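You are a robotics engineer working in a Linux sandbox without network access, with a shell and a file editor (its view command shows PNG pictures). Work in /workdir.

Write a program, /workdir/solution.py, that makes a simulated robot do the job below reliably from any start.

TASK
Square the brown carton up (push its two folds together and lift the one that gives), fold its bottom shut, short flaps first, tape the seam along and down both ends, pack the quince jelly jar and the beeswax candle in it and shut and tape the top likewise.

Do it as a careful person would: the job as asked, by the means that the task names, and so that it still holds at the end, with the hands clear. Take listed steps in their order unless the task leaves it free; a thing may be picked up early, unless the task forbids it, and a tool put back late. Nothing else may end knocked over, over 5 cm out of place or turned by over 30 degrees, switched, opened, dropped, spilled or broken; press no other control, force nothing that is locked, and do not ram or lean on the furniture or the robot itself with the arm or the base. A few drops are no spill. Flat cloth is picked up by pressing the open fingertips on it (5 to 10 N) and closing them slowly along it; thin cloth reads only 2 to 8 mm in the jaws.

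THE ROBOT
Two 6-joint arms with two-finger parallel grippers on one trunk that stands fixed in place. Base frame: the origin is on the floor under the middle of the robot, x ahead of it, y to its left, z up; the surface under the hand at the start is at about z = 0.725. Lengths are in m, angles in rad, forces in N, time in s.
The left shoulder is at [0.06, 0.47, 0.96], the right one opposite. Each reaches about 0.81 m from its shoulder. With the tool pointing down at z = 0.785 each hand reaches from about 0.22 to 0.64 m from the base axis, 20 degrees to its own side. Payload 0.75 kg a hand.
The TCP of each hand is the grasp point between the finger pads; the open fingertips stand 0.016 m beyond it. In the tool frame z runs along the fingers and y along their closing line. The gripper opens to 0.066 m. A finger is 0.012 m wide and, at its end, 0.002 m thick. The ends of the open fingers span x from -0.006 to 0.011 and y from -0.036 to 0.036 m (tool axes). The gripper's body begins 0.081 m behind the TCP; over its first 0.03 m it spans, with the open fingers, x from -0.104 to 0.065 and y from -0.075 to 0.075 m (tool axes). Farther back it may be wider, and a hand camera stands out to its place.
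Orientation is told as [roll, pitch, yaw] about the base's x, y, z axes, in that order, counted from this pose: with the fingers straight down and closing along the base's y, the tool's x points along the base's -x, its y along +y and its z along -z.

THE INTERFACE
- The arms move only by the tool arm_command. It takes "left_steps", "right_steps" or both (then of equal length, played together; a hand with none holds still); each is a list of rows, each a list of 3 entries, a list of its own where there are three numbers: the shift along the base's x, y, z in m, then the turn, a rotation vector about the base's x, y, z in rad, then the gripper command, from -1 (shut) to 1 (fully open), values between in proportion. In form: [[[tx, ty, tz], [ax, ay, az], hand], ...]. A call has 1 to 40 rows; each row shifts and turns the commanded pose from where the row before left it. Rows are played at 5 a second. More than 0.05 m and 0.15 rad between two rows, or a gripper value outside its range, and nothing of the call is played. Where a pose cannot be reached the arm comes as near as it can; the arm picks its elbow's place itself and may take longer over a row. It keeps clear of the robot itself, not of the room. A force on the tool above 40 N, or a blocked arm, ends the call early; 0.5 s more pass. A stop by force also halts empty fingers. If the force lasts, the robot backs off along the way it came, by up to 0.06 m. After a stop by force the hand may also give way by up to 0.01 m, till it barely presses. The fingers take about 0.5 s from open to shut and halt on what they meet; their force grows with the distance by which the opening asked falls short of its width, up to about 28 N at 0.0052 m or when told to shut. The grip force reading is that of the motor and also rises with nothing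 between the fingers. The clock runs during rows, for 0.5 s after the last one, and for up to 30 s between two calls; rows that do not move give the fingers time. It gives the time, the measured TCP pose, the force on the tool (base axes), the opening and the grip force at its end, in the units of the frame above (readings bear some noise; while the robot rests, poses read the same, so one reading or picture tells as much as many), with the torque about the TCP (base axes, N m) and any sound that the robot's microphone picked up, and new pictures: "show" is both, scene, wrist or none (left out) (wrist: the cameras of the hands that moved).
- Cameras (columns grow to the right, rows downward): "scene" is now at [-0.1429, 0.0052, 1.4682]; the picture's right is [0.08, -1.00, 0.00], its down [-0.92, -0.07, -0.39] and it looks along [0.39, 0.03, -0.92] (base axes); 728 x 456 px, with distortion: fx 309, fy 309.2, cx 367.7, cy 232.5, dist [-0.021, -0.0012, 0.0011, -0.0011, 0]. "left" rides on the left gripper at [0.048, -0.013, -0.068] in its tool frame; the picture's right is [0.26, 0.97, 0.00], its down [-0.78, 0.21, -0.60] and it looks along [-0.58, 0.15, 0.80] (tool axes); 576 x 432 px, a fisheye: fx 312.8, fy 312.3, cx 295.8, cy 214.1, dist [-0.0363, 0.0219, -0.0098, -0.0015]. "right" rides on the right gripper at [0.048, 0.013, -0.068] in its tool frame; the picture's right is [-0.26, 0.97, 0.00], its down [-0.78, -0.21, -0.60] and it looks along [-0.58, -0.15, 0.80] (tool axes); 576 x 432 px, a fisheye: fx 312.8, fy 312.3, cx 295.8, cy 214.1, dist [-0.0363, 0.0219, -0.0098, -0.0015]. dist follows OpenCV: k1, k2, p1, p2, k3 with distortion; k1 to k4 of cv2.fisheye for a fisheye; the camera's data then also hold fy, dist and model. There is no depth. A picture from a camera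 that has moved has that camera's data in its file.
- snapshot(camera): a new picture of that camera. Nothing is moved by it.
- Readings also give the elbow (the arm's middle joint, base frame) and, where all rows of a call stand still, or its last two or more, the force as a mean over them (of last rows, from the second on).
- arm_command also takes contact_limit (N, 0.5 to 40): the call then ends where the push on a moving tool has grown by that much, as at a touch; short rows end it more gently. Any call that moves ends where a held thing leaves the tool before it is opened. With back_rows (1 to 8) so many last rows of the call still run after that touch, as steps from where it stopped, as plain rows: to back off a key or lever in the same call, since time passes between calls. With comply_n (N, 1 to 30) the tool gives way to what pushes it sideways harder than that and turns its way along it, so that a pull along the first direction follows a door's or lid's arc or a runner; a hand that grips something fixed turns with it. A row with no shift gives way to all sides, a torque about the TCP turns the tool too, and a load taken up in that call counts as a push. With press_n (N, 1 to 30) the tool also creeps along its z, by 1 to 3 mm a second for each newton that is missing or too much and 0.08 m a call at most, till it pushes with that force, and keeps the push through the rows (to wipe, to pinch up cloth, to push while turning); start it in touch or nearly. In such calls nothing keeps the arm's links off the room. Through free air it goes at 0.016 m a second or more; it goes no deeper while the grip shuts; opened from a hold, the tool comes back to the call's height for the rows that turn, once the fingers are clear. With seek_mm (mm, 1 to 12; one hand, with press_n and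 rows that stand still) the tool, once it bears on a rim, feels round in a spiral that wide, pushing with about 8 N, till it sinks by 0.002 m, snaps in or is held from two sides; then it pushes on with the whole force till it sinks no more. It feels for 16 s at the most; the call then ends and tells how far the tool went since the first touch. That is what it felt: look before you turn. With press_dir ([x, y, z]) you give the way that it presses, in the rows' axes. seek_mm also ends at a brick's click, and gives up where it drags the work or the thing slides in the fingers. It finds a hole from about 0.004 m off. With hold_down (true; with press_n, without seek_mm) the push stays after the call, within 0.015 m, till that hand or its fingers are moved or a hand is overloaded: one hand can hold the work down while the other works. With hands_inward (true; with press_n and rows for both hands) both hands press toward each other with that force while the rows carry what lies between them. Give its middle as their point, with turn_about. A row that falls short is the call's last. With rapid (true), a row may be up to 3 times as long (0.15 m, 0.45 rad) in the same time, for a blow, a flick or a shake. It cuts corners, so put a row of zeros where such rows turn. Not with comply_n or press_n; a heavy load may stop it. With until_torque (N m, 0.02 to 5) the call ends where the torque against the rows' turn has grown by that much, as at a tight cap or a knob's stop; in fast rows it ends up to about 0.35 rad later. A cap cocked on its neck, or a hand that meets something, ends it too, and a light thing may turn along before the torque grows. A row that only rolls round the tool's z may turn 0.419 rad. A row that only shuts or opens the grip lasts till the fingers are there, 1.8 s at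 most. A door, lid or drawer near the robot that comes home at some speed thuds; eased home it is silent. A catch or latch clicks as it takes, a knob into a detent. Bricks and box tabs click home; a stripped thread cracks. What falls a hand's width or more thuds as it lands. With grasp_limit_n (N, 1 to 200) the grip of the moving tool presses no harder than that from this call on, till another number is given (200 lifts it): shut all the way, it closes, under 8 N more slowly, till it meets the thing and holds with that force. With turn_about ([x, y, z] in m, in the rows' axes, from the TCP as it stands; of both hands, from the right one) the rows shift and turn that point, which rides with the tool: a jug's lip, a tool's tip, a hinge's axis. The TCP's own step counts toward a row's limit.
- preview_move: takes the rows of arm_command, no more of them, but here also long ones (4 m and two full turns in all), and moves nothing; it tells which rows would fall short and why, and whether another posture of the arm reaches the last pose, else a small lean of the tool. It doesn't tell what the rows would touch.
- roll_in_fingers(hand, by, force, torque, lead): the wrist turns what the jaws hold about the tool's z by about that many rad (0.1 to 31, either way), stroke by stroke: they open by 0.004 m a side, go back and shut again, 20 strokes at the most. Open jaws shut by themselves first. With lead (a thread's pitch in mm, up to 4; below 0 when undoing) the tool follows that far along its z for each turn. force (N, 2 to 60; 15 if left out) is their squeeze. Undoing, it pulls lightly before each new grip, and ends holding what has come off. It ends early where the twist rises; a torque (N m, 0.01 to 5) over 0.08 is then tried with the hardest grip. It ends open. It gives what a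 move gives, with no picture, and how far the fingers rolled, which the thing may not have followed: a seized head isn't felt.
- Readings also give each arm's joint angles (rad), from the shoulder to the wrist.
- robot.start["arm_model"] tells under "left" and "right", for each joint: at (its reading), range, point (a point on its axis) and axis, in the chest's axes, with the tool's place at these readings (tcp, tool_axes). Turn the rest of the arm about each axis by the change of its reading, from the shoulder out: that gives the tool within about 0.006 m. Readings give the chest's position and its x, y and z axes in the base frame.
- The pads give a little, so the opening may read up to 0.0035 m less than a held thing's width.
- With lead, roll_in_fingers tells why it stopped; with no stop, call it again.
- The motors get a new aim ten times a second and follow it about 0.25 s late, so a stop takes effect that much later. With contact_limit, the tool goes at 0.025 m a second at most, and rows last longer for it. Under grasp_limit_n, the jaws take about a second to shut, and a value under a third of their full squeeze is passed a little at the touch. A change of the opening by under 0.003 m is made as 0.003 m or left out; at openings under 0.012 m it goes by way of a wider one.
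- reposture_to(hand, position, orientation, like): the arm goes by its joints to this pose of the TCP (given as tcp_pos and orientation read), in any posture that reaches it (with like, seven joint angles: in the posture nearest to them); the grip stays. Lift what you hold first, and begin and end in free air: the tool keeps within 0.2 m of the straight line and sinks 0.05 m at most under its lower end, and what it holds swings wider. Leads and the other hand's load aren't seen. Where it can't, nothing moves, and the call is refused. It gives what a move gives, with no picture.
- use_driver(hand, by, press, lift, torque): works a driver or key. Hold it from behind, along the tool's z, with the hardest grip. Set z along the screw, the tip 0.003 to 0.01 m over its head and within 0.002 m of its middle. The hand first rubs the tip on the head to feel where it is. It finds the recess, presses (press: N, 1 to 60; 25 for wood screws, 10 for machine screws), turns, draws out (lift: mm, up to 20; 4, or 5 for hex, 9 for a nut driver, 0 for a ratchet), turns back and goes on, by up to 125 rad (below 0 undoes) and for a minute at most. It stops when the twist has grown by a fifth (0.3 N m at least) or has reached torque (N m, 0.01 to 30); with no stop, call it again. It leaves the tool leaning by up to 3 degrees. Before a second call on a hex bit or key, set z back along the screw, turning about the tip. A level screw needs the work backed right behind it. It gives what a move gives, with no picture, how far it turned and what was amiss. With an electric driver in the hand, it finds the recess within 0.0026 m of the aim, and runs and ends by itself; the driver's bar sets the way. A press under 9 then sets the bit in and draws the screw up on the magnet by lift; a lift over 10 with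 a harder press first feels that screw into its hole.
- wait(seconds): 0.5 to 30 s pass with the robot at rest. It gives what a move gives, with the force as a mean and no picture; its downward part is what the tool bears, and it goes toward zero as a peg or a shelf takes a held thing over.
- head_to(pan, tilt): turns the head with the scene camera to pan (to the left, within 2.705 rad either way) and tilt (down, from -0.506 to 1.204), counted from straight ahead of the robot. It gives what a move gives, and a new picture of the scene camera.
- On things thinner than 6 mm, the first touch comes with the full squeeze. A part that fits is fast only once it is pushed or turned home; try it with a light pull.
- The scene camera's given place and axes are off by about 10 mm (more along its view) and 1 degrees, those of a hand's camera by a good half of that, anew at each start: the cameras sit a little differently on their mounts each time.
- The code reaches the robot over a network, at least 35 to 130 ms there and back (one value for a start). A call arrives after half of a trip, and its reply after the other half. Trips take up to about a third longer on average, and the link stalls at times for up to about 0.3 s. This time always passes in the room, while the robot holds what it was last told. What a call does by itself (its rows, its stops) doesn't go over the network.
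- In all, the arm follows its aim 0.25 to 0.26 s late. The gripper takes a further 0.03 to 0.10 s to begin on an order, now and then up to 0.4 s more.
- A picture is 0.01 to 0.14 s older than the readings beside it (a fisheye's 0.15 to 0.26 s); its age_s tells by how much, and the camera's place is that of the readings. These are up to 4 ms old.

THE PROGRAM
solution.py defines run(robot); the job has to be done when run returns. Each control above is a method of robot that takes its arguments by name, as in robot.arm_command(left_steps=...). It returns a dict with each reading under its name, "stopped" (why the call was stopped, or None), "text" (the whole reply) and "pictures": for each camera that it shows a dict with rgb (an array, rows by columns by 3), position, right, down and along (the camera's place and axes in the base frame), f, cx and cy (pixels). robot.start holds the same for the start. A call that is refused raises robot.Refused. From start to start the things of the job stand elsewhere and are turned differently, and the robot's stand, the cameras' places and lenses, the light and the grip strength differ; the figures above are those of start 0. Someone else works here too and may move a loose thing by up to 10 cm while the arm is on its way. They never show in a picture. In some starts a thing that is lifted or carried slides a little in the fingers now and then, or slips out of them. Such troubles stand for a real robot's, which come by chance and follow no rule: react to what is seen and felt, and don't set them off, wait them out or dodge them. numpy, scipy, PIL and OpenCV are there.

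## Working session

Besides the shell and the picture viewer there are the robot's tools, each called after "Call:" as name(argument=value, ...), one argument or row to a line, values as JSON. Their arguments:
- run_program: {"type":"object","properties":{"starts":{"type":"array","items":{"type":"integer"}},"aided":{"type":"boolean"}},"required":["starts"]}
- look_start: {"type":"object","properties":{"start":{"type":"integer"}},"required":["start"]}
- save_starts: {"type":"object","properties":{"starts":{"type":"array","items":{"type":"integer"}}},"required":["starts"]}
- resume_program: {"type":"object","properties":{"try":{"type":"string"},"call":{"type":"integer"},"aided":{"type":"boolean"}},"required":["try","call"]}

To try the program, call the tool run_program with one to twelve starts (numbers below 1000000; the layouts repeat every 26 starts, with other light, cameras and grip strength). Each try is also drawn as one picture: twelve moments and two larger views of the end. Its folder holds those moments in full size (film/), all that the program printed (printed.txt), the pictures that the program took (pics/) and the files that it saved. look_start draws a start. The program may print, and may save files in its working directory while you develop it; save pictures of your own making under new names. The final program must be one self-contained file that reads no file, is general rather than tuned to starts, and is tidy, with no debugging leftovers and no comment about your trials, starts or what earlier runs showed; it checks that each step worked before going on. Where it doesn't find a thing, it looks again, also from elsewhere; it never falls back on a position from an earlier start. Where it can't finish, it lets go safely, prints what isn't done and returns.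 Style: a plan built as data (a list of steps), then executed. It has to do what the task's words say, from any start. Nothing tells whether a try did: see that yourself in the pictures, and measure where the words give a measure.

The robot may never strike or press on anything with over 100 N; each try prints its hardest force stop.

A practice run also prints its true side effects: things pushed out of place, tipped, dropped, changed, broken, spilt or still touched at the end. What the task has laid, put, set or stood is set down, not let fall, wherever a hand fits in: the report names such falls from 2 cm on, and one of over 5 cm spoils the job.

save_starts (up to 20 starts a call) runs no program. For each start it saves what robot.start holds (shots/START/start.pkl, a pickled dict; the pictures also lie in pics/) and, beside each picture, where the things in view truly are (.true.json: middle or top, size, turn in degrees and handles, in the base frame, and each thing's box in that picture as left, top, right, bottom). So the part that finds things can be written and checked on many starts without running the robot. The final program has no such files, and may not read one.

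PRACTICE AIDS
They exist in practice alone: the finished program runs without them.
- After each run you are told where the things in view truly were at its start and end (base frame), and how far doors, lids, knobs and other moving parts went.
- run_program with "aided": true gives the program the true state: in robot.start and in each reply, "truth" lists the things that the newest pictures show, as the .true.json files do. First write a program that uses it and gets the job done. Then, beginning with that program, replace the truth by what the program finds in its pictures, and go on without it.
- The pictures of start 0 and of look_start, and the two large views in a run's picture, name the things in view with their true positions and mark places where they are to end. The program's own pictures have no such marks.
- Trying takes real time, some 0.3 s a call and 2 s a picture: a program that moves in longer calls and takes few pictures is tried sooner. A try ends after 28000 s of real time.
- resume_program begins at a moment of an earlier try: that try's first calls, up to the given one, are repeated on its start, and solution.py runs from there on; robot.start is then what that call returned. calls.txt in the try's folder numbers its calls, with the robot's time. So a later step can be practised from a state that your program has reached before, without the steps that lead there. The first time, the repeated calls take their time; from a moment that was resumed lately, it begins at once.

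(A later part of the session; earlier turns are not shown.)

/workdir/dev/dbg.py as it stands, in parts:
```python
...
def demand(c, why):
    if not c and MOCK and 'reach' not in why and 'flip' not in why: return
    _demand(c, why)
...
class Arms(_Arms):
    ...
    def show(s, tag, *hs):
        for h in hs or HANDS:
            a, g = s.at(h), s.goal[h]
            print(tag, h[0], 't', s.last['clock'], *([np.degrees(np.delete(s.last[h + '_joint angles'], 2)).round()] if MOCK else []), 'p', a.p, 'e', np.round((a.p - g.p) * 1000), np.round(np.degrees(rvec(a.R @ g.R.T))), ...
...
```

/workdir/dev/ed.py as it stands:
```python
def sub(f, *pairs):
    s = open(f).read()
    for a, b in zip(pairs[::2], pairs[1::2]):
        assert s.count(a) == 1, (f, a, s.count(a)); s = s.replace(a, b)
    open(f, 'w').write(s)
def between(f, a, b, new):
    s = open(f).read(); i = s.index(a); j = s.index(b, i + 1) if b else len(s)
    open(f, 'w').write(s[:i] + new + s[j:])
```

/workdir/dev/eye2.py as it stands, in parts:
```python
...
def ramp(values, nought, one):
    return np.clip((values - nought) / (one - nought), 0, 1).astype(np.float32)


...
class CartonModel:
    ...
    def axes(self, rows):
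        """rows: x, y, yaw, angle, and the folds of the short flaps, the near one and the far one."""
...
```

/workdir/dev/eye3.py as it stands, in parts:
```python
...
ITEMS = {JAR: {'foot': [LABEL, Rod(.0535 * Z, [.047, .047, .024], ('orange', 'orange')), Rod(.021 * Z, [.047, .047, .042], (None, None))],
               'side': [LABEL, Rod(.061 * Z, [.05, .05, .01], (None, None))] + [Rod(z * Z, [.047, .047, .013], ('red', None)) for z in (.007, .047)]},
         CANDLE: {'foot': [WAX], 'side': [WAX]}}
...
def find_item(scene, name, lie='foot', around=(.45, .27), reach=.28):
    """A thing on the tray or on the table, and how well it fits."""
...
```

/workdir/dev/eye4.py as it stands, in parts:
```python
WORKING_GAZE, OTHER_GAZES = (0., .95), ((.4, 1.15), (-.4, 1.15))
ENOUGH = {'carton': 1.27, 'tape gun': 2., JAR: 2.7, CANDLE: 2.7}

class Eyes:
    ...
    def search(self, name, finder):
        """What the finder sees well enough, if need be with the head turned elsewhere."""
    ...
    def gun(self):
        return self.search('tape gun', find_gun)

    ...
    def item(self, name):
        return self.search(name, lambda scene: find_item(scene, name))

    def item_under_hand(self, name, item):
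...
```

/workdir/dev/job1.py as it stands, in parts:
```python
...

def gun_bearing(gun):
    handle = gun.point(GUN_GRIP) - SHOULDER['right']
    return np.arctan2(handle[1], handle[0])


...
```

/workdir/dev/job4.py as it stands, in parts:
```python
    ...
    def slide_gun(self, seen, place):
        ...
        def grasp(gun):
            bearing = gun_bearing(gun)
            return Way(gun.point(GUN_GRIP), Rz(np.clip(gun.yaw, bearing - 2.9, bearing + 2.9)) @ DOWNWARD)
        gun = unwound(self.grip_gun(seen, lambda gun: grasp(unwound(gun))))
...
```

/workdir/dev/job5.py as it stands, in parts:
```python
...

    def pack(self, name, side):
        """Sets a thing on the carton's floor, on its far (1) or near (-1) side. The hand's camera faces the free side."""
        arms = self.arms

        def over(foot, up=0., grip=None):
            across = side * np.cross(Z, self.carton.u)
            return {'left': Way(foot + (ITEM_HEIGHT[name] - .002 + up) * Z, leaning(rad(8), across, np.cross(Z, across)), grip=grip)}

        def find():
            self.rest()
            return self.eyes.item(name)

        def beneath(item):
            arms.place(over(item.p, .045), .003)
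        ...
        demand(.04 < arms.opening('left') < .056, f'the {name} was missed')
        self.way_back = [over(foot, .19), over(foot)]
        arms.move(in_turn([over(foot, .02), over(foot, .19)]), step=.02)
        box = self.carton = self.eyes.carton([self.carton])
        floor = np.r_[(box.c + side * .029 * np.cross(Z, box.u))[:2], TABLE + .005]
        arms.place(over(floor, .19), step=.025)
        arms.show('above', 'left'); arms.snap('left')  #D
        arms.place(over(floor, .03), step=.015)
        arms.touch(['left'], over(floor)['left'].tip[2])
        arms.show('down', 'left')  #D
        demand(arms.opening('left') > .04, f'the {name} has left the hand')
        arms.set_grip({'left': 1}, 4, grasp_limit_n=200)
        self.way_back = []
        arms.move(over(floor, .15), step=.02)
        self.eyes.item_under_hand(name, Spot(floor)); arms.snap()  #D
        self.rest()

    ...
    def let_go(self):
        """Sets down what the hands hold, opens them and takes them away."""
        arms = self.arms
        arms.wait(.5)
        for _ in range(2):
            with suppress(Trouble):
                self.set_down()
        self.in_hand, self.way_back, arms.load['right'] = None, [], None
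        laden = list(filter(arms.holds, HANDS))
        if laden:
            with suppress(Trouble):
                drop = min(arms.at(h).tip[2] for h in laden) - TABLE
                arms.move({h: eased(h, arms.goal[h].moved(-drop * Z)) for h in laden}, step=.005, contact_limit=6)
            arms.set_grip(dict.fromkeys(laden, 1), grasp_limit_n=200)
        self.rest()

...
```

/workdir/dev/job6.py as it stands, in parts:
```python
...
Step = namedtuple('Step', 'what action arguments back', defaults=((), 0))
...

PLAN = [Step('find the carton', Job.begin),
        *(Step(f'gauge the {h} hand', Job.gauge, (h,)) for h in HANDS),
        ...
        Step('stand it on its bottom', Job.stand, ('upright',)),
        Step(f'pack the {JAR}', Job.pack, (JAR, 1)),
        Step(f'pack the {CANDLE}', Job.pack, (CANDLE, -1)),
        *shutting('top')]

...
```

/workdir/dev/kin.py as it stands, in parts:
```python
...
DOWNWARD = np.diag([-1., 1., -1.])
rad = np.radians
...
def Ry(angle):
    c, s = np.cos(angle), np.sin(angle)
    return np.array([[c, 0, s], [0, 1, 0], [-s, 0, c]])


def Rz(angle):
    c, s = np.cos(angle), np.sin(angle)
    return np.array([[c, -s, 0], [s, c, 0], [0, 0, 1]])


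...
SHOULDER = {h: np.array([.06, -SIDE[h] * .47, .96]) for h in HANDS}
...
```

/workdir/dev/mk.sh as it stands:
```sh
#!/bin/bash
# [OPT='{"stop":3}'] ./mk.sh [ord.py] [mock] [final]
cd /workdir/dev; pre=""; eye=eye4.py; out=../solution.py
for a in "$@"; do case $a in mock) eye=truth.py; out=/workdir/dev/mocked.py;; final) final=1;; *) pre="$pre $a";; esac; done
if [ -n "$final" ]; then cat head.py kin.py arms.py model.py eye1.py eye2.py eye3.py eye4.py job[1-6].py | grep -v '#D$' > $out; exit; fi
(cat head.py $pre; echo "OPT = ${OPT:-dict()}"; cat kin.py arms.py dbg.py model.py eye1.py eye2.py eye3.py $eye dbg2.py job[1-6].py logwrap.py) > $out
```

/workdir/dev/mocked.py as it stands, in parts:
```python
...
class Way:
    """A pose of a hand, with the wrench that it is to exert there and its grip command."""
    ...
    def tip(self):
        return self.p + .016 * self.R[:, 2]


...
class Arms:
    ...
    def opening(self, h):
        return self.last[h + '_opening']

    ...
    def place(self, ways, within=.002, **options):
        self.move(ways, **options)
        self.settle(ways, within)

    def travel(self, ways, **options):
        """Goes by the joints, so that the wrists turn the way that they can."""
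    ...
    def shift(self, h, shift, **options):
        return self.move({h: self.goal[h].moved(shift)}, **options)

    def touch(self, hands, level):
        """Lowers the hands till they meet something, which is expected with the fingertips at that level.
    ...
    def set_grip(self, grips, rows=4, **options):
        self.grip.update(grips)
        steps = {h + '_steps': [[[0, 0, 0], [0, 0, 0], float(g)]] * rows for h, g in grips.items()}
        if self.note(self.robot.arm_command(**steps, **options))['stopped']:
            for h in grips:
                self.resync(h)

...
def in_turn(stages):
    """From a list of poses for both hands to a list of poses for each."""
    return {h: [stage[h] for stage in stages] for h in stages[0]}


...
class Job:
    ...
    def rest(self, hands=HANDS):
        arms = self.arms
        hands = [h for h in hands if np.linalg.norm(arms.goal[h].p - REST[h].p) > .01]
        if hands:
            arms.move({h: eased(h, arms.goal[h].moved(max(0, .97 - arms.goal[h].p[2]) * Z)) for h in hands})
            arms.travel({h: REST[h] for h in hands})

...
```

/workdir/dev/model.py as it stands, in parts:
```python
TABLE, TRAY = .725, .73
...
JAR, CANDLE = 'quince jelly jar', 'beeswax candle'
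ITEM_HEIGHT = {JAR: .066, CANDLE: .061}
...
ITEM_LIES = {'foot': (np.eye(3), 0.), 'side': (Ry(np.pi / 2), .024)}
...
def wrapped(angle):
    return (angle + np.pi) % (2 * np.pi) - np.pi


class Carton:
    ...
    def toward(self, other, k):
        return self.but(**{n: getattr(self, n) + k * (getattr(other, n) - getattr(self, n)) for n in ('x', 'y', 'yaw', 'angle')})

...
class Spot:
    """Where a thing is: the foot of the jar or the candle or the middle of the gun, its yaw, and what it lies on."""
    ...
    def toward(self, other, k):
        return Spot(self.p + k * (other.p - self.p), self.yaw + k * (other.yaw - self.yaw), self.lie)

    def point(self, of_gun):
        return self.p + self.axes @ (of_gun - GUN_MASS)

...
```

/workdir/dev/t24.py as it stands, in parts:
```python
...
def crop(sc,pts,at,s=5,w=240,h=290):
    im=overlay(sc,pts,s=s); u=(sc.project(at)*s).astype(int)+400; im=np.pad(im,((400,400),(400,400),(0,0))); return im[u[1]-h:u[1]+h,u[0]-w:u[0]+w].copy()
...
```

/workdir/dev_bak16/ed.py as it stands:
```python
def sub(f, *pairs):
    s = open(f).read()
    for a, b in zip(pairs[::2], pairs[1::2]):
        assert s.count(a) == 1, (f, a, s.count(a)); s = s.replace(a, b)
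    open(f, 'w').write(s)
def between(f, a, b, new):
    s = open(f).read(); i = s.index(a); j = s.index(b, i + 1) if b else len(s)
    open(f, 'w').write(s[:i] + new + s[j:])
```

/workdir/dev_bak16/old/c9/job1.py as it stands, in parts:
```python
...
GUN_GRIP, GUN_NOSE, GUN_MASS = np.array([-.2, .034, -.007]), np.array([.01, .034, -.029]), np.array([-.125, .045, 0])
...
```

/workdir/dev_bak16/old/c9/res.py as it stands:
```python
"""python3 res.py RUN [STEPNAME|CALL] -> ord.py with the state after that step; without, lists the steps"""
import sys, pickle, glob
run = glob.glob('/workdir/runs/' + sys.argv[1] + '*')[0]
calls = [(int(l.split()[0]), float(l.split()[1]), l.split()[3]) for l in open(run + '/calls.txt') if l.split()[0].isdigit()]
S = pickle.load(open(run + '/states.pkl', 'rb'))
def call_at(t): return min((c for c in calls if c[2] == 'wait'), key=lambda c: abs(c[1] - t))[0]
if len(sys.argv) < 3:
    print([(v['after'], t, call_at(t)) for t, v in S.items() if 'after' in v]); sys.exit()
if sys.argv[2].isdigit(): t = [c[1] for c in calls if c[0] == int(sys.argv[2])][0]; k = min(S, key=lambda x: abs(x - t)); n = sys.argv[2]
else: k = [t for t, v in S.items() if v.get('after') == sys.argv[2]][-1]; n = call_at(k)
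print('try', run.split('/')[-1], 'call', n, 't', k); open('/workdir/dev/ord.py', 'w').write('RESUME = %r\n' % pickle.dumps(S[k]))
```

```bash
cd /workdir/dev; cat eye1.py eye2.py; cat t61.py; cat truth.py | head -70; cat dbg2.py
```

```text
BOARD = np.array([-.241, .168, .591, .851])


def blurred(image, sigma):
    return cv2.GaussianBlur(image, (0, 0), sigma)


def pixels(image, uv):
    """The image's values at rows of places between its pixels; nought outside it."""
    uv = uv.astype(np.float32)
    return cv2.remap(image, uv[..., 0], uv[..., 1], cv2.INTER_LINEAR)


class View:
    """A picture with its camera. mount: how far the camera is shifted and turned, in its own axes."""

    def __init__(self, picture, mount):
        self.fisheye, self.dist = picture.get('model') == 'fisheye', np.array(picture['dist'], float)
        scale = 1 / 3 if self.fisheye else 1
        self.rgb = cv2.resize(np.asarray(picture['rgb'], np.float32), None, fx=scale, fy=scale, interpolation=cv2.INTER_AREA)
        axes = Rot.from_matrix(np.column_stack([picture[k] for k in ('right', 'down', 'along')])).as_matrix()
        self.place, self.axes = picture['position'] + axes @ mount[:3], axes @ rot(mount[3:])
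        self.focal = scale * np.array([picture['f'], picture['fy']])
        self.centre = scale * (np.array([picture['cx'], picture['cy']]) + .5) - .5

    def project(self, points):
        q = (points - self.place) @ self.axes
        if self.fisheye:
            aside = np.hypot(q[..., :1], q[..., 1:2]) + 1e-9
            angle = np.minimum(np.arctan2(aside, q[..., 2:]), 1.4)
            return q[..., :2] / aside * angle * np.polyval([*self.dist[::-1], 1], angle ** 2) * self.focal + self.centre
        k1, k2, p1, p2, k3 = self.dist
        x, y = q[..., 0] / q[..., 2], q[..., 1] / q[..., 2]
        r2 = np.minimum(x * x + y * y, 4)
        grow = 1 + r2 * (k1 + r2 * (k2 + r2 * k3)) + 2 * (p1 * y + p2 * x)
        return np.stack([x * grow + p2 * r2, y * grow + p1 * r2], -1) * self.focal + self.centre

    def inside(self, uv, margin=2):
        return ((uv > margin) & (uv < np.array(self.rgb.shape[1::-1]) - 1 - margin)).all(-1)

    def across(self, points, tangents):
        """Where points of edges lie in the picture, and the way across the edges there."""
        uv = self.project(points)
        along = self.project(points + .001 * tangents) - uv
        return uv, along[..., ::-1] * [1, -1] / (np.linalg.norm(along, axis=-1, keepdims=True) + 1e-9)


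def board_outline():
    back, front, side, top = BOARD
    corners = np.array([[front, side, top], [front, -side, top], [back, -side, top], [back, side, top]])
    sides = list(zip(corners, np.roll(corners, -1, 0)))
    return np.vstack([np.linspace(a, b, 74)[2:-2] for a, b in sides]), np.repeat([unit(b - a) for a, b in sides], 70, 0)


def board_edges(view, reach):
    """Points of the outline of the robot's black board, where they are seen, and the way across the edge there."""
    points, tangents = board_outline()
    uv, out = view.across(points, tangents)
    offsets = np.arange(-reach, reach + .1, .25)
    ahead = ((points - view.place) @ view.axes[:, 2] > .2) & view.inside(uv, reach + 1)
    points, uv, out = points[ahead], uv[ahead], out[ahead]
    profile = pixels(blurred(view.rgb, .7), uv[:, None] + offsets[:, None] * out[:, None])
    if reach > 5:
        hue = profile / (profile.sum(-1, keepdims=True) + 20)
        hue -= hue.mean(-1, keepdims=True)
        coloured = np.linalg.norm(hue - np.median(hue[:, :8], (0, 1)), axis=-1) > .05
        found, good = offsets[coloured.argmax(1)], coloured.any(1) & ~coloured[:, 0]
    else:
        energy = (np.diff(profile, axis=1) ** 2).sum(-1) ** 2
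        found, good = energy @ (offsets[1:] - .125) / (energy.sum(1) + 1e-9), energy.max(1) > 6 * energy[:, [0, -1]].max(1) + 4
    return points[good], (uv + found[:, None] * out)[good], out[good]


def camera_mount(pictures):
    """How the scene camera truly sits, from the outline of the robot's own board."""
    mount = np.zeros(6)
    for reach in (28, 10, 3, 3):
        seen = [board_edges(View(picture, mount), reach) for picture in pictures]

        def misses(mount):
            off = [((View(picture, mount).project(points) - uv) * out).sum(1) for picture, (points, uv, out) in zip(pictures, seen)]
            return np.r_[np.concatenate(off) / (reach / 10), mount / [.02, .02, .03, .04, .04, .04]]
        mount = least_squares(misses, mount, loss='cauchy' if reach < 20 else 'soft_l1', x_scale=.01).x
    return mount


TABLE_COLOUR, TAPE = np.float32([230, 190, 145]), .048


def ramp(values, nought, one):
    return np.clip((values - nought) / (one - nought), 0, 1).astype(np.float32)


class Scene(View):
    """A view with its colours balanced on the table, and with maps of its edges' strength and slant."""

    def __init__(self, picture, mount):
        super().__init__(picture, mount)
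        smooth = blurred(self.rgb, .7)
        table = pixels(smooth, self.project(grid(np.linspace(.26, .62, 40), np.linspace(-.5, .5, 80), [TABLE])[None]))[0]
        wood = (table[:, 0] > 1.05 * table[:, 1]) & (table[:, 0] > .6 * np.percentile(table[:, 0], 97))
        red, green, blue = np.moveaxis(smooth * (TABLE_COLOUR / np.median(table[wood], 0) if wood.sum() > 20 else 1), -1, 0)
        self.light = red + green + blue
        self.warm, self.green = (red - blue) / (self.light + 40), (green - red) / (self.light + 40)
        grey = (np.abs(self.warm - .02) < .06) & (np.abs(self.green + .02) < .035) & (self.light < 500)
        _, parts, sizes, _ = cv2.connectedComponentsWithStats(cv2.morphologyEx(grey.astype(np.uint8), cv2.MORPH_OPEN, np.ones((4, 4), np.uint8)))
        self.robot = ((parts > 0) & (sizes[parts, cv2.CC_STAT_AREA] > 160)).astype(np.uint8)
        hidden = cv2.dilate(self.robot, np.ones((6, 6), np.uint8)).astype(np.float32)
        down, right = np.gradient(np.dstack([np.log(self.light + 60), 5 * self.warm, 3 * self.green]), axis=(0, 1))
        slant = blurred(np.dstack([(right * right - down * down).sum(-1), 2 * (right * down).sum(-1)]), .8)
        energy = np.linalg.norm(slant, axis=-1, keepdims=True) + 1e-9
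        slant *= np.log1p(energy / .02 ** 2) ** .6 / energy * (1 - hidden[..., None])
        fine = np.dstack([slant, hidden]).astype(np.float32)
        self.maps = fine, blurred(fine, 1.3), blurred(fine, 2.5)
        self.colours = {'green': ramp(self.green, 0, .05), 'sage': ramp(self.green, -.05, -.01), 'orange': ramp(self.warm, .19, .25),
                        'red': ramp(self.green, -.12, -.2), 'pale': ramp(self.warm, .36, .26) * ramp(self.green, .04, .01),
                        'black': ramp(self.warm, .2, .14) * ramp(self.green, .05, .02) * ramp(self.light, 340, 250),
                        'white': ramp(self.warm, .1, .07) * ramp(self.green, .02, 0) * ramp(self.light, 450, 520)}

    def hue(self, colour, points):
        """For rows of points: what share of them has this colour."""
        return pixels(self.colours[colour], self.project(points)).mean(-1)

    def edginess(self, points, tangents, level):
        """For rows of points on edges: how well the picture bears each out, and how far it is hidden."""
        uv, n = self.across(points, tangents)
        a, b, hidden = np.moveaxis(pixels(self.maps[level], uv), -1, 0)
        return a * (n[..., 0] ** 2 - n[..., 1] ** 2) + 2 * b * n[..., 0] * n[..., 1], hidden


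def climb(score, start, spread, levels=(2, 2, 1, 1, 1, 0, 0, 0, 0, 0, 0, 0), count=160):
    """The best parameters near start. score takes rows of them and how blurred a picture to use."""
    draw, mean, cov = np.random.default_rng(0), np.array(start, float), np.diag(np.square(spread) + 1e-12)
    for level in levels:
        tried = mean + draw.standard_normal((count, len(mean))) @ np.linalg.cholesky(cov).T
        best = tried[np.argsort(-score(tried, level))[:count // 8]] - mean
        mean, cov = mean + best.mean(0), .25 * cov + .75 * best.T @ best / len(best)
    return mean


def peaks(tried, scores, apart, count):
    """The best few rows that lie apart from each other."""
    found = []
    for _ in range(count):
        found.append(tried[scores.argmax()])
        scores = np.where((np.abs(tried - found[-1]) < apart).all(1), -np.inf, scores)
    return found


def grid(*axes):
    return np.stack(np.meshgrid(*axes), -1).reshape(-1, len(axes))


class CartonModel:
    """The carton's panels and edges, as sums of its axes u, d and t, its walls' normals and its flaps' ways."""

    def __init__(self, carton):
        self.stance = carton.stance
        u, d, t, short, long, *flaps = np.eye(9)
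        other_shut = carton.stance == 'upright' or (carton.stance == 'lying' and carton.taped)
        self.panels, lines = [], []
        for i, (side, is_long) in enumerate(((-1, 0), (1, 0), (-1, 1), (1, 1))):
            way, half, out = (u, LONG / 2, side * long) if is_long else (d, WIDE / 2, side * short)
            middle = side * (WIDE / 2 * d if is_long else LONG / 2 * u) + CARD / 2 * out
            corner = middle - half * way - WALL / 2 * t
            self.panels.append((corner, 2 * half * way, WALL * t))
            if is_long:
                lines += [(corner + k * LONG * u + CARD / 2 * (2 * k - 1) * short, WALL * t, 1) for k in (0, 1)]
            ends = (1, flaps[i], carton.flaps[i] > .3), (-1, -out if other_shut else -t, other_shut)
            for end, flap, folded in ends:
                inset = 0 if is_long else .004
                hinge, width = middle + end * (WALL / 2 - inset) * t - (half - .002) * way, 2 * (half - .002) * way
                lines.append((hinge, width, 1 if folded else .4))
                if end > 0 or not other_shut:
                    self.panels.append((hinge, width, FLAP * flap))
                    lines += [(hinge, FLAP * flap, 1), (hinge + width, FLAP * flap, 1), (hinge + FLAP * flap, width, 1)]
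        if carton.taped and carton.stance != 'lying':
            for edge in (-TAPE / 2 * d, TAPE / 2 * d):
                start = edge + (WALL + CARD) / 2 * t - (LONG / 2 + CARD) * u
                lines += [(start, (LONG + 2 * CARD) * u, 1), (start, -3 * CELL * t, 1)]
        samples = [(a + k * b, b / np.abs(b).max(), weight) for a, b, weight in lines
                   for n in [int(np.abs(b).max() / .011)] for k in (np.arange(n) + .5) / n]
        self.points, self.tangents, self.weights = map(np.array, zip(*samples))

    def axes(self, rows):
        """rows: x, y, yaw, angle, and the folds of the short flaps, the near one and the far one."""
        x, y, yaw, angle, *folds = (column[:, None] for column in np.atleast_2d(rows).T)
        u, level = np.cos(yaw) * X + np.sin(yaw) * Y, np.cos(yaw) * Y - np.sin(yaw) * X
        up = Z + 0 * u
        long, t, z = (up, -level, CARD + WIDE / 2 * np.sin(angle)) if self.stance == 'lying' else (level, up, HEIGHT[self.stance])
        d, short = np.cos(angle) * u + np.sin(angle) * long, np.sin(angle) * u - np.cos(angle) * long
        flaps = [np.cos(fold) * t - np.sin(fold) * out for fold, out in zip([folds[0]] + folds, (-short, short, -long, long))]
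        return (x * X + y * Y + (TABLE + z) * Z)[:, None], np.stack([u, d, t, short, long] + flaps, 1)

    def in_view(self, row, eye):
        """Which of the edges' points no panel hides."""
        centre, axes = (a[0] for a in self.axes(row))
        points, seen = centre + self.points @ axes, True
        rays = eye - points
        for corner, a, b in np.array(self.panels) @ axes:
            normal = np.cross(a, b)
            far = (centre + corner - points) @ normal / (rays @ normal + 1e-12)
            on = (points + far[:, None] * rays - centre - corner) @ np.linalg.pinv([a, b])
            seen &= ~((far > .003) & (np.abs(on - .5) < .5).all(1))
        return seen

    def scorer(self, scene, row, every=1):
        """Scores rows of parameters by the edges that are in view at this one."""
        k = np.flatnonzero(self.in_view(row, scene.place))[::every]

        def score(rows, level, hidden_worth=.4):
            centre, axes = self.axes(rows)
            edge, hidden = scene.edginess(centre + self.points[k] @ axes, self.tangents[k] @ axes, level)
            return (edge + hidden_worth * hidden) @ self.weights[k] / self.weights[k].sum()
        return score

    def fit(self, scene, row, spread):
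        row = climb(self.scorer(scene, row, 2), row, spread, (2, 1, 1, 1, 0, 0))
        row = climb(self.scorer(scene, row), row, .3 * spread, (0,) * 6)
        return self.scorer(scene, row)(row, 0)[0], row

    def sheared(self, row, angle, side):
        """The row with another angle, the near or the far wall staying in its place."""
        new = row + np.r_[0, 0, 0, angle, 0, 0, 0]
        new[:2] += side * WIDE / 2 * (self.axes(new)[1][0, 1] - self.axes(row)[1][0, 1])[:2]
        return new


def find_carton(scene, prior, rigid=False):
    """The carton, in the stance of prior and within a hand's width of it, and how well it fits.
    If rigid, it keeps the shape of prior."""
    model, folds = CartonModel(prior), prior.flaps[1:]
    loose = np.where((folds > .3) & (folds[1] < 1.4), .1, .02) * (prior.stance != 'lying')

    def best(starts):
        fits = [model.fit(scene, row, np.r_[.004, .004, .035, np.r_[.04 * (row[3] > .1), loose] * (not rigid)]) for row in starts]
        return max(fits, key=lambda fit: fit[0])[1]
    angles = rad([2, 25, 50, 70, 88]) if prior.stance == 'lying' and not prior.taped else rad([80, 89, 98])
    starts, shifts = [prior.row], np.arange(-.128, .129, .008)
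    for angle in [prior.angle] if rigid else angles:
        tried = grid(prior.x + shifts, prior.y + shifts, prior.yaw + rad(np.arange(-42, 43, 6)), [angle], *folds[:, None])
        scores = model.scorer(scene, tried[len(tried) // 2], 3)(tried, 2)
        starts += peaks(tried, scores, np.r_[.02, .02, .2, np.ones(4)], 2)
    row = best(starts)
    if row[3] > .1 and not rigid:
        row = best([row] + [model.sheared(np.r_[row[:4], folds], angle, side) for angle in (-.12, .12) for side in (-1, 1)])
    found = prior.but(x=row[0], y=row[1], yaw=row[2], angle=max(row[3], rad(2)), flaps=row[[4, 4, 5, 6]])
    return found, model.scorer(scene, row)(row, 0)[0]
from vh import *
for spec in sys.argv[1:]:
    run, t0, t1, n = spec.split(':')
    P = pics(run); m = list(pickle.load(open(glob.glob('../runs/' + run + '*')[0] + '/states.pkl', 'rb')).values())[-1]['mount']
    P = [p for p in P if float(t0) < p['t'] < float(t1)]
    for p in P[::max(1, len(P) // int(n))][:int(n)]:
        sc = Scene(load(p['file']), m)
        for name in ITEMS:
            if name not in p['truth']: continue
            g = p['truth'][name]; o = f"{run} {p['t']} {name[-3:]} tilt {g['tilt']}"
            for lie in ITEM_LIES:
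                t = time.time(); f, q = find_item(sc, name, lie); t = time.time() - t
                o += ' | %s q %.2f err %s yaw %.0f %.1fs' % (lie, q, np.round((f.p + ITEM_HEIGHT[name] / 2 * f.axes[:, 2] - g['centre']) * 1e3), np.degrees(f.yaw), t)
            print(o)
def rect_pts(c, size, yaw):
    A = Rz(rad(yaw)); g = np.array(np.meshgrid(np.linspace(-.5, .5, 30) * size[0], np.linspace(-.5, .5, 30) * size[1], [0])).reshape(3, -1).T
    return (np.array(c) + g @ A.T)[:, :2]
class Eyes:
    def __init__(s, arms): s.b = s.arms = arms; s.began = 'RESUME' in globals(); s.mount = None
    def calibrate(s): pass
    def carton(s, priors):
        if s.began: return priors[0]
        s.began = 1; return true_carton(s.b.T)
    def carton_stayed(s, *c): return True
    gun_stayed = carton_stayed
    def item_under_hand(s, *a): return True
    def bare_pieces(s, box): return 0
    def gun(s):
        g = s.b.T.get('green tape gun') or {'handles': [[.27, -.38, .754]], 'yaw': 0}
        if OPT.get('gun') and s.b.job.gun_astray: x, y, yaw, lie = OPT['gun'].pop(0); return Spot(np.r_[x, y, TABLE + GUN_LIES[lie][1]], rad(yaw), lie)
        return Spot(np.array(g['handles'][0]) + Rz(rad(g['yaw'])) @ (GUN_MASS + [.234, -.034, 0]), rad(g['yaw']))
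    def held_gun(s, roller, axes, *a): return roller, axes
    def item(s, name): return Spot(np.r_[s.b.T[name]['centre'][:2], TRAY])
    def clutter(s):
        T = s.b.T; gun = s.gun(); a = np.linspace(0, 2 * np.pi, 24); ring = np.c_[np.cos(a), np.sin(a)]
        l = T.get('carton leaflet') or {'centre': [.7, 0, 0], 'size': [.42, .193], 'yaw': -90}
        leaf = rect_pts(l['centre'], l['size'], l['yaw']); tray = rect_pts(T['gift tray']['centre'], T['gift tray']['size'], T['gift tray']['yaw'])
        g = np.vstack([[-.11, .058] + .055 * ring, .012 * ring, np.linspace([-.295, .045], [-.17, .045], 10), np.linspace([-.07, .09], [-.01, .026], 8)])
        tall = np.vstack([leaf, gun.point(0 * Z)[:2] + g @ Rz(gun.yaw)[:2, :2].T] + [T[n]['centre'][:2] + .025 * ring for n in ('quince jelly jar', 'beeswax candle')])
        return np.vstack([tall, tray]), tall
def true_carton(T):
    exs = [s * np.array(T[n]['axis']) for n, s in (('front bottom flap', -1), ('back bottom flap', 1), ('front top flap', 1), ('back top flap', -1)) if n in T]
    eys = [-np.array(T[n]['axis']) for n in ('left wall', 'back wall', 'right wall') if n in T]
    w = [T[n]['now'] for n in ('left wall', 'right wall') if n in T] + [180 - T[n]['now'] for n in ('back wall',) if n in T]
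    if not exs or not eys or 'brown carton' not in T: return None
    ex = unit(np.mean(exs, 0)); ey = np.mean(eys, 0); ey = unit(ey - ex * (ey @ ex)); ez = np.cross(ex, ey); th = rad(w[0])
    d = np.cos(th) * ex + np.sin(th) * ez; c = np.array(T['brown carton']['centre']) + .0018 * ez + .0645 * d
    u = ex if ex[1] < 0 else -ex
    if abs(ez[2]) > .99: return Carton('lying', c[0], c[1], np.arctan2(u[1], u[0]), np.arccos(u @ (d if d[2] > 0 else -d)))
    if abs(ey[2]) > .99: return Carton('inverted' if ey[2] < 0 else 'upright', c[0], c[1], np.arctan2(u[1], u[0]), np.arccos(u @ (d if d @ np.cross(Z, u) > 0 else -d)))
def true_gun(g, R):
    hc = np.array(g['centre']) - g['handles'][0]; d = unit(hc); z = unit(np.cross(d, -R[:, 1])); x = rot(-z * np.arcsin(.185)) @ d; A0 = np.array([x, np.cross(z, x), z]).T
    def f(v):
        A = A0 @ rot(v); yaw = rad(g['yaw'])
        return np.r_[(A @ [.094, .0176, 0] - hc) / .0004, (A[2, 2] - np.cos(rad(g['tilt']))) / .005, (A[1, 0] * np.cos(yaw) - A[0, 0] * np.sin(yaw)) / (.005 * np.hypot(*A[:2, 0]) + 2e-4),
                     (np.abs(A[2]) @ [.307, .125, .058] - np.diff(g['foot_top_z'])[0]) / .001, v / .5]
    A = A0 @ rot(least_squares(f, np.zeros(3), diff_step=None, xtol=1e-4).x)
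    return np.array(g['handles'][0]) + A @ [.234, -.034, 0], A
def _report(s, name, f, q):
    T = s.arms.now; e = ''
    if name == 'carton':
        c = true_carton(T)
        if c: e = ('STANCE ' + c.stance if c.stance != f.stance else '') + 'err ' + str(np.r_[(f.x - c.x) * 1e3, (f.y - c.y) * 1e3, np.degrees([f.yaw - c.yaw, f.angle - c.angle])].round())
        print('   seen carton', f.stance, f.c[:2], 'yaw %.0f angle %.0f' % (np.degrees(f.yaw), np.degrees(f.angle)), np.degrees(f.flaps[1:]).round(), 'q %.2f' % q, e)
        if T: s.arms.state()
    elif name == 'held':
        (o1, A1), (o0, A0) = f
        if 'green tape gun' in T:
            o, A = true_gun(T['green tape gun'], s.arms.at('right').R); e = 'err ' + str(np.round(((o1 if q > 1.6 else o0) - o) @ A1 * 1e3)) + str(np.degrees(rvec(A.T @ A1)).round())
        print('   held q %.2f' % q, 'change', np.round((o1 - o0) @ A0 * 1e3), np.degrees(rvec(A0.T @ A1)).round(), e)
    elif name == 'tape gun':
        if 'green tape gun' in T:
            g = T['green tape gun']; e = 'err %s %.0f tilt %s' % (np.round((f.point(np.array([-.234, .034, 0])) - g['handles'][0]) * 1e3), np.degrees(f.yaw) - g['yaw'], g['tilt'])
        print('   seen gun', f.lie, f.p, 'yaw %.0f q %.2f' % (np.degrees(f.yaw), q), e)
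    else:
        if name in T: e = 'err %s tilt %s' % (np.round((f.p - T[name]['centre'])[:2] * 1e3), T[name]['tilt'])
        print('   seen', name, f.p, 'q %.2f' % q, e)
Eyes.report = _report
```

```bash
cd /workdir/dev; cat vh.py | head -30; cat res.py; ls ../runs | tail -12; ls ../runs/102_start37/pics | tail -5; cat ord.py | cut -c1-300 | head -20
```

```text
import numpy as np, cv2, json, glob, pickle, time, sys
from PIL import Image
from scipy.optimize import least_squares
from scipy.spatial import cKDTree
np.set_printoptions(precision=3, suppress=True, linewidth=200)
import os
for _f in ['head.py', 'kin_old.py', 'kin.py', 'arms.py', 'model.py', 'job1.py'] + sorted(glob.glob('/workdir/dev/eye[0-9].py')): exec(compile(open(os.path.join('/workdir/dev', _f)).read(), _f, 'exec'))
from data import pics
def load(f):
    d = json.load(open(f[:-4] + '.json')); d['rgb'] = np.array(Image.open(f).convert('RGB')); return d
def shot(n):
    f = f'/workdir/shots/{n}/pics/000_scene.png'; T = json.load(open(f[:-4] + '.true.json')); T = T if isinstance(T, list) else T['things']
    return load(f), {x['name'].replace('brown carton ', ''): x for x in T}
def true_carton(T):
    exs = [s * np.array(T[n]['axis']) for n, s in (('front bottom flap', -1), ('back bottom flap', 1), ('front top flap', 1), ('back top flap', -1)) if n in T]
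    eys = [-np.array(T[n]['axis']) for n in ('left wall', 'back wall', 'right wall') if n in T]
    w = [T[n]['now'] for n in ('left wall', 'right wall') if n in T] + [180 - T[n]['now'] for n in ('back wall',) if n in T]
    if not exs or not eys or 'brown carton' not in T: return None
    ex = unit(np.mean(exs, 0)); ey = np.mean(eys, 0); ey = unit(ey - ex * (ey @ ex)); ez = np.cross(ex, ey); th = rad(w[0])
    d = np.cos(th) * ex + np.sin(th) * ez; c = np.array(T['brown carton']['centre']) + .0018 * ez + .0645 * d
    g = lambda n, e, df=0: rad(T[f'{n} {e} flap']['now']) if f'{n} {e} flap' in T else df
    if abs(ez[2]) > .998:
        u = ex if ex[1] < 0 else -ex; d = d if d[2] > 0 else -d
        return Carton('lying', c[0], c[1], np.arctan2(u[1], u[0]), np.arccos(u @ d), taped=g('front', 'bottom') > 1.4 or g('back', 'bottom') > 1.4)
    if abs(ey[2]) > .998:
        st = 'inverted' if ey[2] < 0 else 'upright'; e = 'bottom' if st == 'inverted' else 'top'
        u = ex if ex[1] < 0 else -ex; far = np.cross(Z, u); lo = ('front', 'back') if d @ far > 0 else ('back', 'front'); d = d if d @ far > 0 else -d
        l = [g(lo[0], e, g(lo[1], e)), g(lo[1], e, g(lo[0], e))]; s = g('left', e, g('right', e, 1.8 if max(l) > .3 else 0))
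        return Carton(st, c[0], c[1], np.arctan2(u[1], u[0]), np.arccos(u @ d), [s, s] + l)
def overlay(scene, pts, col=(0, 255, 255), im=None, s=3):
"""python3 res.py RUN [INDEX|cCALL] -> ord.py with the state before that step (its first time); without, lists the steps"""
import sys, pickle, glob
run = glob.glob('/workdir/runs/' + sys.argv[1] + '*')[0]
calls = [(int(l.split()[0]), float(l.split()[1]), l.split()[3]) for l in open(run + '/calls.txt') if l.split()[0].isdigit()]
S = pickle.load(open(run + '/states.pkl', 'rb'))
def call_at(t): return min((c for c in calls if c[2] == 'wait'), key=lambda c: abs(c[1] - t))[0]
if len(sys.argv) < 3:
    print([(v['index'], v['before'], t, call_at(t)) for t, v in S.items() if 'before' in v]); sys.exit()
if sys.argv[2][0] == 'c': n = int(sys.argv[2][1:]); t = [c[1] for c in calls if c[0] == n][0]; k = min(S, key=lambda x: abs(x - t))
else: k = [t for t, v in S.items() if 'before' in v and v['index'] == int(sys.argv[2])][int(sys.argv[3]) if len(sys.argv) > 3 else 0]; n = call_at(k)
print('try', run.split('/')[-1], 'call', n, 't', k); open('/workdir/dev/ord.py', 'w').write('RESUME = %r\n' % pickle.dumps(S[k]))
097_start29
097_start32
097_start34
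097_start36
097_start37
097_start39
097_start40
098_start32
099_start39
100_start39
101_start37
102_start37
445_left.png
448_scene.json
448_scene.png
450_scene.json
450_scene.png
RESUME = b'\x80\x04\x95\xce\t\x00\x00\x00\x00\x00\x00}\x94(\x8c\x04arms\x94}\x94(\x8c\x06sounds\x94]\x94(\x8c\x03rip\x94\x8c\x03rip\x94\x8c\x03rip\x94\x8c\x03rip\x94\x8c\x03rip\x94\x8c\x03rip\x94\x8c\x03rip\x94\x8c\x03rip\x94\x8c\x03rip\x94\x8c\x03rip\x94\x8c\x03rip\x94\x8c\x03rip\x94\x8c\x03rip\x94
def knock(job):
    arms = job.arms
    for name, way in ((JAR, heading(2.)), (CANDLE, heading(-1.2))):
        job.rest(); p = job.eyes.item(name).p
        R = leaning(0, X, np.cross(Z, way)); R = rolled('left', p, R)
        top = Way(p + (ITEM_HEIGHT[name] - .008) * Z, R)
        arms.travel({'left': top.moved(.1 * Z, grip=1)}); arms.place({'left': top}, step=.015)
        arms.set_grip({'left': -1}, 7, grasp_limit_n=14)
        arms.move({'left': [top.moved(.03 * Z), Way(top.p + .0 * Z + .02 * way, rot(.9 * np.cross(Z, way)) @ R)]}, step=.01)
        arms.set_grip({'left': 1}, 4, grasp_limit_n=200)
        arms.move({'left': top.moved(.1 * Z)}); arms.snap('left'); job.rest(); arms.snap(); arms.wait(10); arms.snap()
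```

```bash
cd /workdir/dev; python3 -c "
from PIL import Image
a=Image.open('../runs/102_start37/pics/450_scene.png'); b=Image.open('../runs/102_start37/pics/445_left.png')
c=a.crop((190,150,330,260)).resize((700,550),Image.LANCZOS)
m=Image.new('RGB',(700+576,550)); m.paste(c,(0,0)); m.paste(b,(700,0)); m.save('/workdir/v/a.png')"
```

```text
(no output)
```

View /workdir/v/a.png

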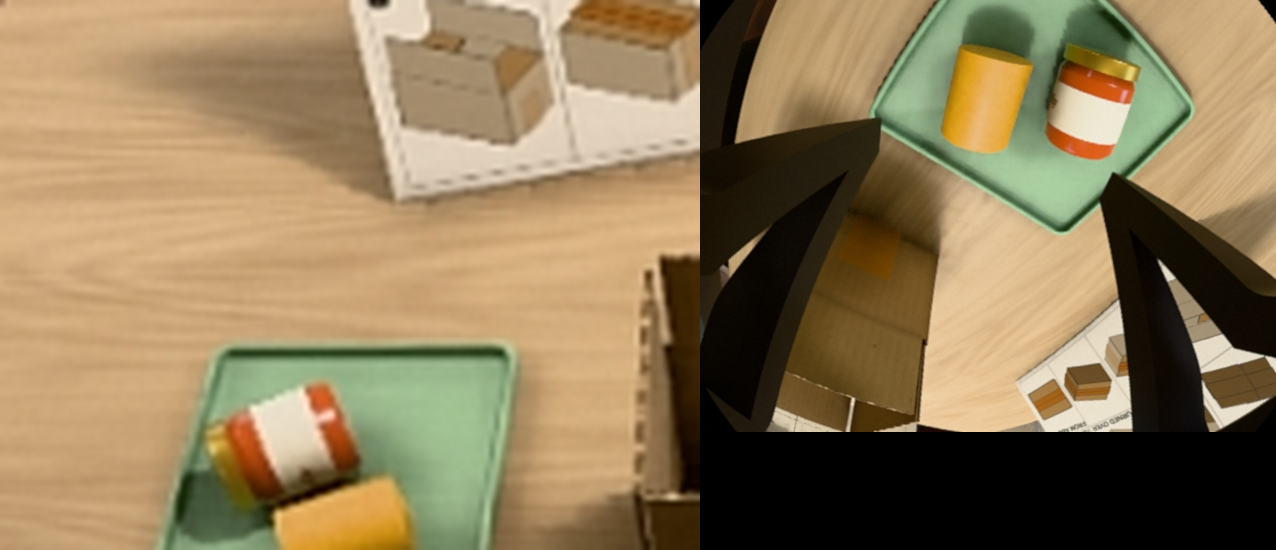

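```bash
cd /workdir/dev; python3 - <<'E'
from ed import *
sub('eye2.py', """                        'red': ramp(self.green, -.12, -.2), 'pale'""", """                        'red': ramp(self.green, -.12, -.2), 'gold': ramp(self.warm, .22, .28) * ramp(self.green, -.2, -.14),
                        'pale'""")
sub('eye3.py', "[.05, .05, .01], (None, None))]", "[.047, .047, .01], ('gold', None))]")
E
python3 t61.py 102:670:720:4 097_start26:100:700:1
```

```text
102 677.4 jar tilt 91 | foot q 2.46 err [-73. -29.   8.] yaw -0 0.4s | side q 1.33 err [-3.  3. -1.] yaw 129 4.8s
102 677.4 dle tilt 0 | foot q 4.02 err [-1.  2.  0.] yaw -0 0.2s | side q 3.44 err [ 1.  3. -6.] yaw 211 1.7s
102 677.4 jar tilt 91 | foot q 2.52 err [-72. -28.   8.] yaw -0 0.4s | side q 1.34 err [-4.  3. -1.] yaw 129 4.5s
102 677.4 dle tilt 0 | foot q 4.02 err [-0.  2.  0.] yaw -0 0.1s | side q 3.46 err [ 1.  3. -6.] yaw 212 1.7s
102 700.0 jar tilt 91 | foot q 2.03 err [ 305. -277.    3.] yaw -0 0.4s | side q 1.76 err [ 2.  3. -1.] yaw 119 4.4s
102 700.0 dle tilt 90 | foot q 2.51 err [ -49. -180.    2.] yaw -0 0.1s | side q 3.37 err [-4.  4.  1.] yaw 111 1.6s
102 710.7 jar tilt 91 | foot q 2.03 err [ 305. -277.    3.] yaw -0 0.4s | side q 1.78 err [ 2.  3. -1.] yaw 119 4.5s
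102 710.7 dle tilt 90 | foot q 2.46 err [ -45. -179.    2.] yaw -0 0.2s | side q 3.38 err [-4.  4.  1.] yaw 111 1.5s
097_start26 104.2 jar tilt 0 | foot q 3.86 err [-1.  1.  0.] yaw -0 0.4s | side q 0.36 err [ 325. -328.  -14.] yaw 43 4.4s
097_start26 104.2 dle tilt 0 | foot q 3.96 err [0. 2. 0.] yaw -0 0.1s | side q 3.47 err [ 2.  4. -6.] yaw 215 1.5s
```

```bash
cd /workdir/dev; python3 - <<'E'
from ed import *
sub('eye4.py', "JAR: 2.7, CANDLE: 2.7}", "JAR: 2.9, CANDLE: 2.9, f'toppled {JAR}': 1., f'toppled {CANDLE}': 2.7}")
sub('eye4.py', """        return self.search(name, lambda scene: find_item(scene, name))
""", """        with suppress(Trouble):
            return self.search(name, lambda scene: find_item(scene, name))
        return self.search(f'toppled {name}', lambda scene: find_item(scene, name, 'side'))
""")
sub('job5.py', """    def pack(self, name, side):""", '''    def find_item(self, name):
        self.rest()
        return self.eyes.item(name)

    def grip_item(self, name):
        self.arms.set_grip({'left': -1}, 7, grasp_limit_n=14)
        self.arms.show('grip', 'left')  #D
        demand(.04 < self.arms.opening('left') < .056, f'the {name} was missed')

    def release_item(self, name, way, grip=1):
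        self.arms.touch(['left'], way['left'].tip[2])
        self.arms.show('down', 'left')  #D
        demand(self.arms.opening('left') > .04, f'the {name} has left the hand')
        self.arms.set_grip({'left': grip}, 4, grasp_limit_n=200)

    def stand_up(self, name):
        """If the thing has toppled: carries it to a free spot, takes it anew with the hand leaning, and turns it onto its foot."""
        arms, item, waist = self.arms, self.find_item(name), ITEM_HEIGHT[name] - .029
        if item.lie != 'side':
            return

        def astride(item, up=0., lean=0, grip=None):
            R = Rz(item.yaw + np.pi) @ Ry(rad(lean)) @ DOWNWARD
            return {'left': Way(item.p + waist * item.axes[:, 2] + up * Z, R, grip=grip)}
        easiest = bearing('left', item.p) - np.pi
        item = Spot(item.p, easiest + np.clip(wrapped(item.yaw - easiest), -2.9, 2.9), 'side')
        spot = Spot(np.array([.44, .5, TABLE + ITEM_LIES['side'][1]]), -np.pi / 2, 'side')
        arms.travel(astride(item, .13, grip=1))
        arms.place(astride(item, .06))
        arms.place(astride(item, .002), step=.012)
        self.grip_item(name)
        arms.place(in_turn([astride(item.toward(spot, k), .085) for k in np.linspace(0, 1, 6)] + [astride(spot, .02)]), step=.02)
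        self.release_item(name, astride(spot), .85)
        arms.place(astride(spot, .002, -42), step=.012)
        self.grip_item(name)
        upright = waist - ITEM_LIES['side'][1]
        arms.place(in_turn([astride(spot, .035, -42), astride(spot, upright + .02, 48)]), step=.012)
        self.release_item(name, astride(spot, upright, 48))
        arms.shift('left', -.08 * arms.goal['left'].R[:, 2], step=.015)

    def pack(self, name, side):''')
sub('job5.py', """            self.rest()
            return self.eyes.item(name)

        def beneath""", """            item = self.find_item(name)
            demand(item.lie != 'side', f'the {name} has toppled')
            return item

        def beneath""")
sub('job5.py', """        arms.set_grip({'left': -1}, 7, grasp_limit_n=14)
        arms.show('grip', 'left')  #D
        demand(.04 < arms.opening('left') < .056, f'the {name} was missed')
        self.way_back = [over""", """        self.grip_item(name)
        self.way_back = [over""")
sub('job5.py', """        arms.touch(['left'], over(floor)['left'].tip[2])
        arms.show('down', 'left')  #D
        demand(arms.opening('left') > .04, f'the {name} has left the hand')
        arms.set_grip({'left': 1}, 4, grasp_limit_n=200)
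        self.way_back = []""", """        self.release_item(name, over(floor))
        self.way_back = []""")
sub('job1.py', """def gun_bearing(gun):
    handle = gun.point(GUN_GRIP) - SHOULDER['right']
    return np.arctan2(handle[1], handle[0])
""", """def bearing(hand, point):
    return np.arctan2(*(point - SHOULDER[hand])[1::-1])


def gun_bearing(gun):
    return bearing('right', gun.point(GUN_GRIP))
""")
sub('job4.py', """            bearing = gun_bearing(gun)
            return Way(gun.point(GUN_GRIP), Rz(np.clip(gun.yaw, bearing - 2.9, bearing + 2.9)) @ DOWNWARD)""", """            easiest = gun_bearing(gun)
            return Way(gun.point(GUN_GRIP), Rz(np.clip(gun.yaw, easiest - 2.9, easiest + 2.9)) @ DOWNWARD)""")
sub('job6.py', """        Step(f'pack the {JAR}', Job.pack, (JAR, 1)),
        Step(f'pack the {CANDLE}', Job.pack, (CANDLE, -1)),
""", """        *packing(JAR, 1),
        *packing(CANDLE, -1),
""")
sub('job6.py', """PLAN = [""", """def packing(name, side):
    return [Step(f'have the {name} stand', Job.stand_up, (name,)),
            Step(f'pack the {name}', Job.pack, (name, side), back=1)]


PLAN = [""")
E
grep -n "bearing" kin.py job*.py | cut -c1-150; python3 res.py 102; cat dbg.py | cut -c1-220
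```

```text
kin.py:75:    bearing, bend, crook = np.arctan2(wrist[1], wrist[0]), np.arccos(cosine), np.arctan2(UPPER_ARM[0], UPPER_ARM[2])
kin.py:77:    M = (Rz(bearing) @ Ry(lean + bend)).T @ R
kin.py:78:    return [np.array([side * bearing, lean - crook, bend + crook, side * np.arctan2(s * M[1, 2], s * M[0, 2]),
job1.py:71:def bearing(hand, point):
job1.py:75:def gun_bearing(gun):
job1.py:76:    return bearing('right', gun.point(GUN_GRIP))
job1.py:81:    return Spot(gun.p, gun_bearing(gun) + wrapped(gun.yaw - gun_bearing(gun)), gun.lie)
job1.py:91:    return gun.turned(min(gun.yaw, gun_bearing(gun) - rad(spare)), about)
job4.py:27:            easiest = gun_bearing(gun)
job5.py:103:        easiest = bearing('left', item.p) - np.pi
[(20, 'pack', 711.9, 402)]
import pickle, copy, traceback
STATES, MOCK, OPT = {}, False, globals().get('OPT', {})
def _pack(v):
    if isinstance(v, Way): return ('__way', v.p.copy(), v.R.copy(), v.wrench.copy(), v.grip)
    if type(v).__name__ == 'Carton': return ('__carton', {n: getattr(v, n) for n in ('stance', 'x', 'y', 'yaw', 'angle', 'flaps', 'taped')})
    if type(v).__name__ == 'Spot': return ('__spot', v.p.copy(), v.yaw, v.lie)
    if type(v) is dict: return {k: _pack(x) for k, x in v.items()}
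    if type(v) is list: return [_pack(x) for x in v]
    return copy.deepcopy(v)
def _unpack(v):
    if isinstance(v, tuple) and v and isinstance(v[0], str):
        if v[0] == '__way': return Way(v[1], v[2], v[3][:3], v[4], v[3][3:])
        if v[0] == '__carton': return Carton(**v[1])
        if v[0] == '__spot': return Spot(*v[1:])
    if type(v) is dict: return {k: _unpack(x) for k, x in v.items()}
    if type(v) is list: return [_unpack(x) for x in v]
    return v
np.set_printoptions(precision=3, suppress=True, linewidth=200)
_demand = demand
def demand(c, why):
    if not c and MOCK and 'reach' not in why and 'flip' not in why: return
    _demand(c, why)
_Arms = Arms
class Arms(_Arms):
    job = None
    def __init__(s, robot):
        global MOCK
        MOCK = getattr(robot._r, 'mock', 0) is True
        s.T = {}; s.now = {}; s.sounds = []; super().__init__(robot); s.note(robot.start)
    def row(s, h, way):
        if MOCK and OPT.get('stiff'): way = way.moved(grip=way.grip); s.load[h], l = None, s.load[h]; r = super().row(h, way); s.load[h] = l; return r
        return super().row(h, way)
    def note(s, r):
        if r.get('truth'):
            s.now = {t['name'].replace('brown carton ', ''): t for t in r['truth']}; s.T.update(s.now)
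        for l in r.get('text', '').split('\n'):
            if 'out of reach' in l: print('   !!!', l[:200])
        if r.get('heard') and set(str(r['heard']).replace(',', ' ').split()) - {'rip', 'snap'}: print('   ))', r['heard'])
        if r.get('stopped'): print('   STOP', r['stopped'][:110])
        super().note(r)
        if s.job is not None and 'left_tcp_pos' in r:
            STATES[round(s.last['clock'], 1)] = dict(arms=_pack({k: v for k, v in s.__dict__.items() if k not in ('robot', 'last', 'now', 'job', 'T')}), index=s.index,
                job=_pack({k: v for k, v in s.job.__dict__.items() if k not in ('arms', 'eyes')}), mount=getattr(s.job.eyes, 'mount', None))
        return r
    def world(s, **kw):
        if MOCK: s.robot._r.world(**kw)
    def show(s, tag, *hs):
        for h in hs or HANDS:
            a, g = s.at(h), s.goal[h]
            print(tag, h[0], 't', s.last['clock'], *([np.degrees(np.delete(s.last[h + '_joint angles'], 2)).round()] if MOCK else []), 'p', a.p, 'e', np.round((a.p - g.p) * 1000), np.round(np.degrees(rvec(a.R @ g.R.T))),
    def snap(s, c='scene', say=True):
        r = s.note(s.robot.snapshot(camera=c))
        if say and r.get('truth'): s.state()
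        return r['pictures'][c]
    def state(s):
        T = s.now; g = lambda n: ('%.0f' % (T[n]['now'] + 0.01)) if n in T else '?'
        w = [T[n]['now'] for n in ('left wall', 'right wall') if n in T] + [180 - T[n]['now'] for n in ('back wall',) if n in T]
        o = ['wall', '%.0f' % w[0] if w else '?']
        for e in ('bottom', 'top'): o += [e[0] + '[' + ' '.join(g(f'{k} {e} flap') for k in ('left', 'right', 'front', 'back')) + ']']
        for n, t in T.items():
            if n == 'brown carton' or (('jar' in n or 'candle' in n) and t['centre'][1] < .2): o.append(f"{n[-3:]} {t['centre']} y{t['yaw']} t{t['tilt']}")
            elif 'tape' in n and 'gun' not in n: o.append(str(t))
        print('   TRUE', *o)
def restore(job, setbacks):
    a = job.arms; a.index = 0
    if 'RESUME' in globals():
        S = pickle.loads(RESUME); a.__dict__.update(_unpack(S['arms'])); job.__dict__.update(_unpack(S['job'])); job.eyes.mount = S['mount']; a.index = S['index']
        if MOCK: a.robot._r.pose = {h: (a.order[h].p, a.order[h].R) for h in HANDS}
    a.job = job; a.index = OPT.get('start', a.index)
    if OPT.get('recover'):
        job.recover(); a.index -= PLAN[a.index].back
    if 'pre' in OPT: exec(OPT['pre'], globals(), {'job': job})
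    return a.index
def mark(job, index, setbacks):
    a = job.arms; a.index = index; a.wait(.5); name = PLAN[index].action.__name__ if index < len(PLAN) else 'end'
    STATES[round(a.last['clock'], 1)]['before'] = name
    print('==== STEP', index, name, 't', a.last['clock'])
    return index == OPT.get('stop')
def setback(job, trouble, setbacks):
    print('   at t', job.arms.last['clock'], ' '.join(f'{f.name}:{f.lineno}' for f in traceback.extract_tb(trouble.__traceback__)[1:]))
    if not MOCK: job.arms.snap()
    return MOCK or sum(setbacks.values()) >= OPT.get('setbacks', 6)
```

```bash
cd /workdir/dev; sed -i "s/def bearing(hand/def bearing_for(hand/; s/return bearing('right'/return bearing_for('right'/; s/= bearing('left'/= bearing_for('left'/" job1.py job5.py; python3 res.py 102 20; OPT='{"stop":24,"setbacks":3}' ./mk.sh ord.py; python3 -m py_compile ../solution.py
```

```text
try 102_start37 call 402 t 711.9
```

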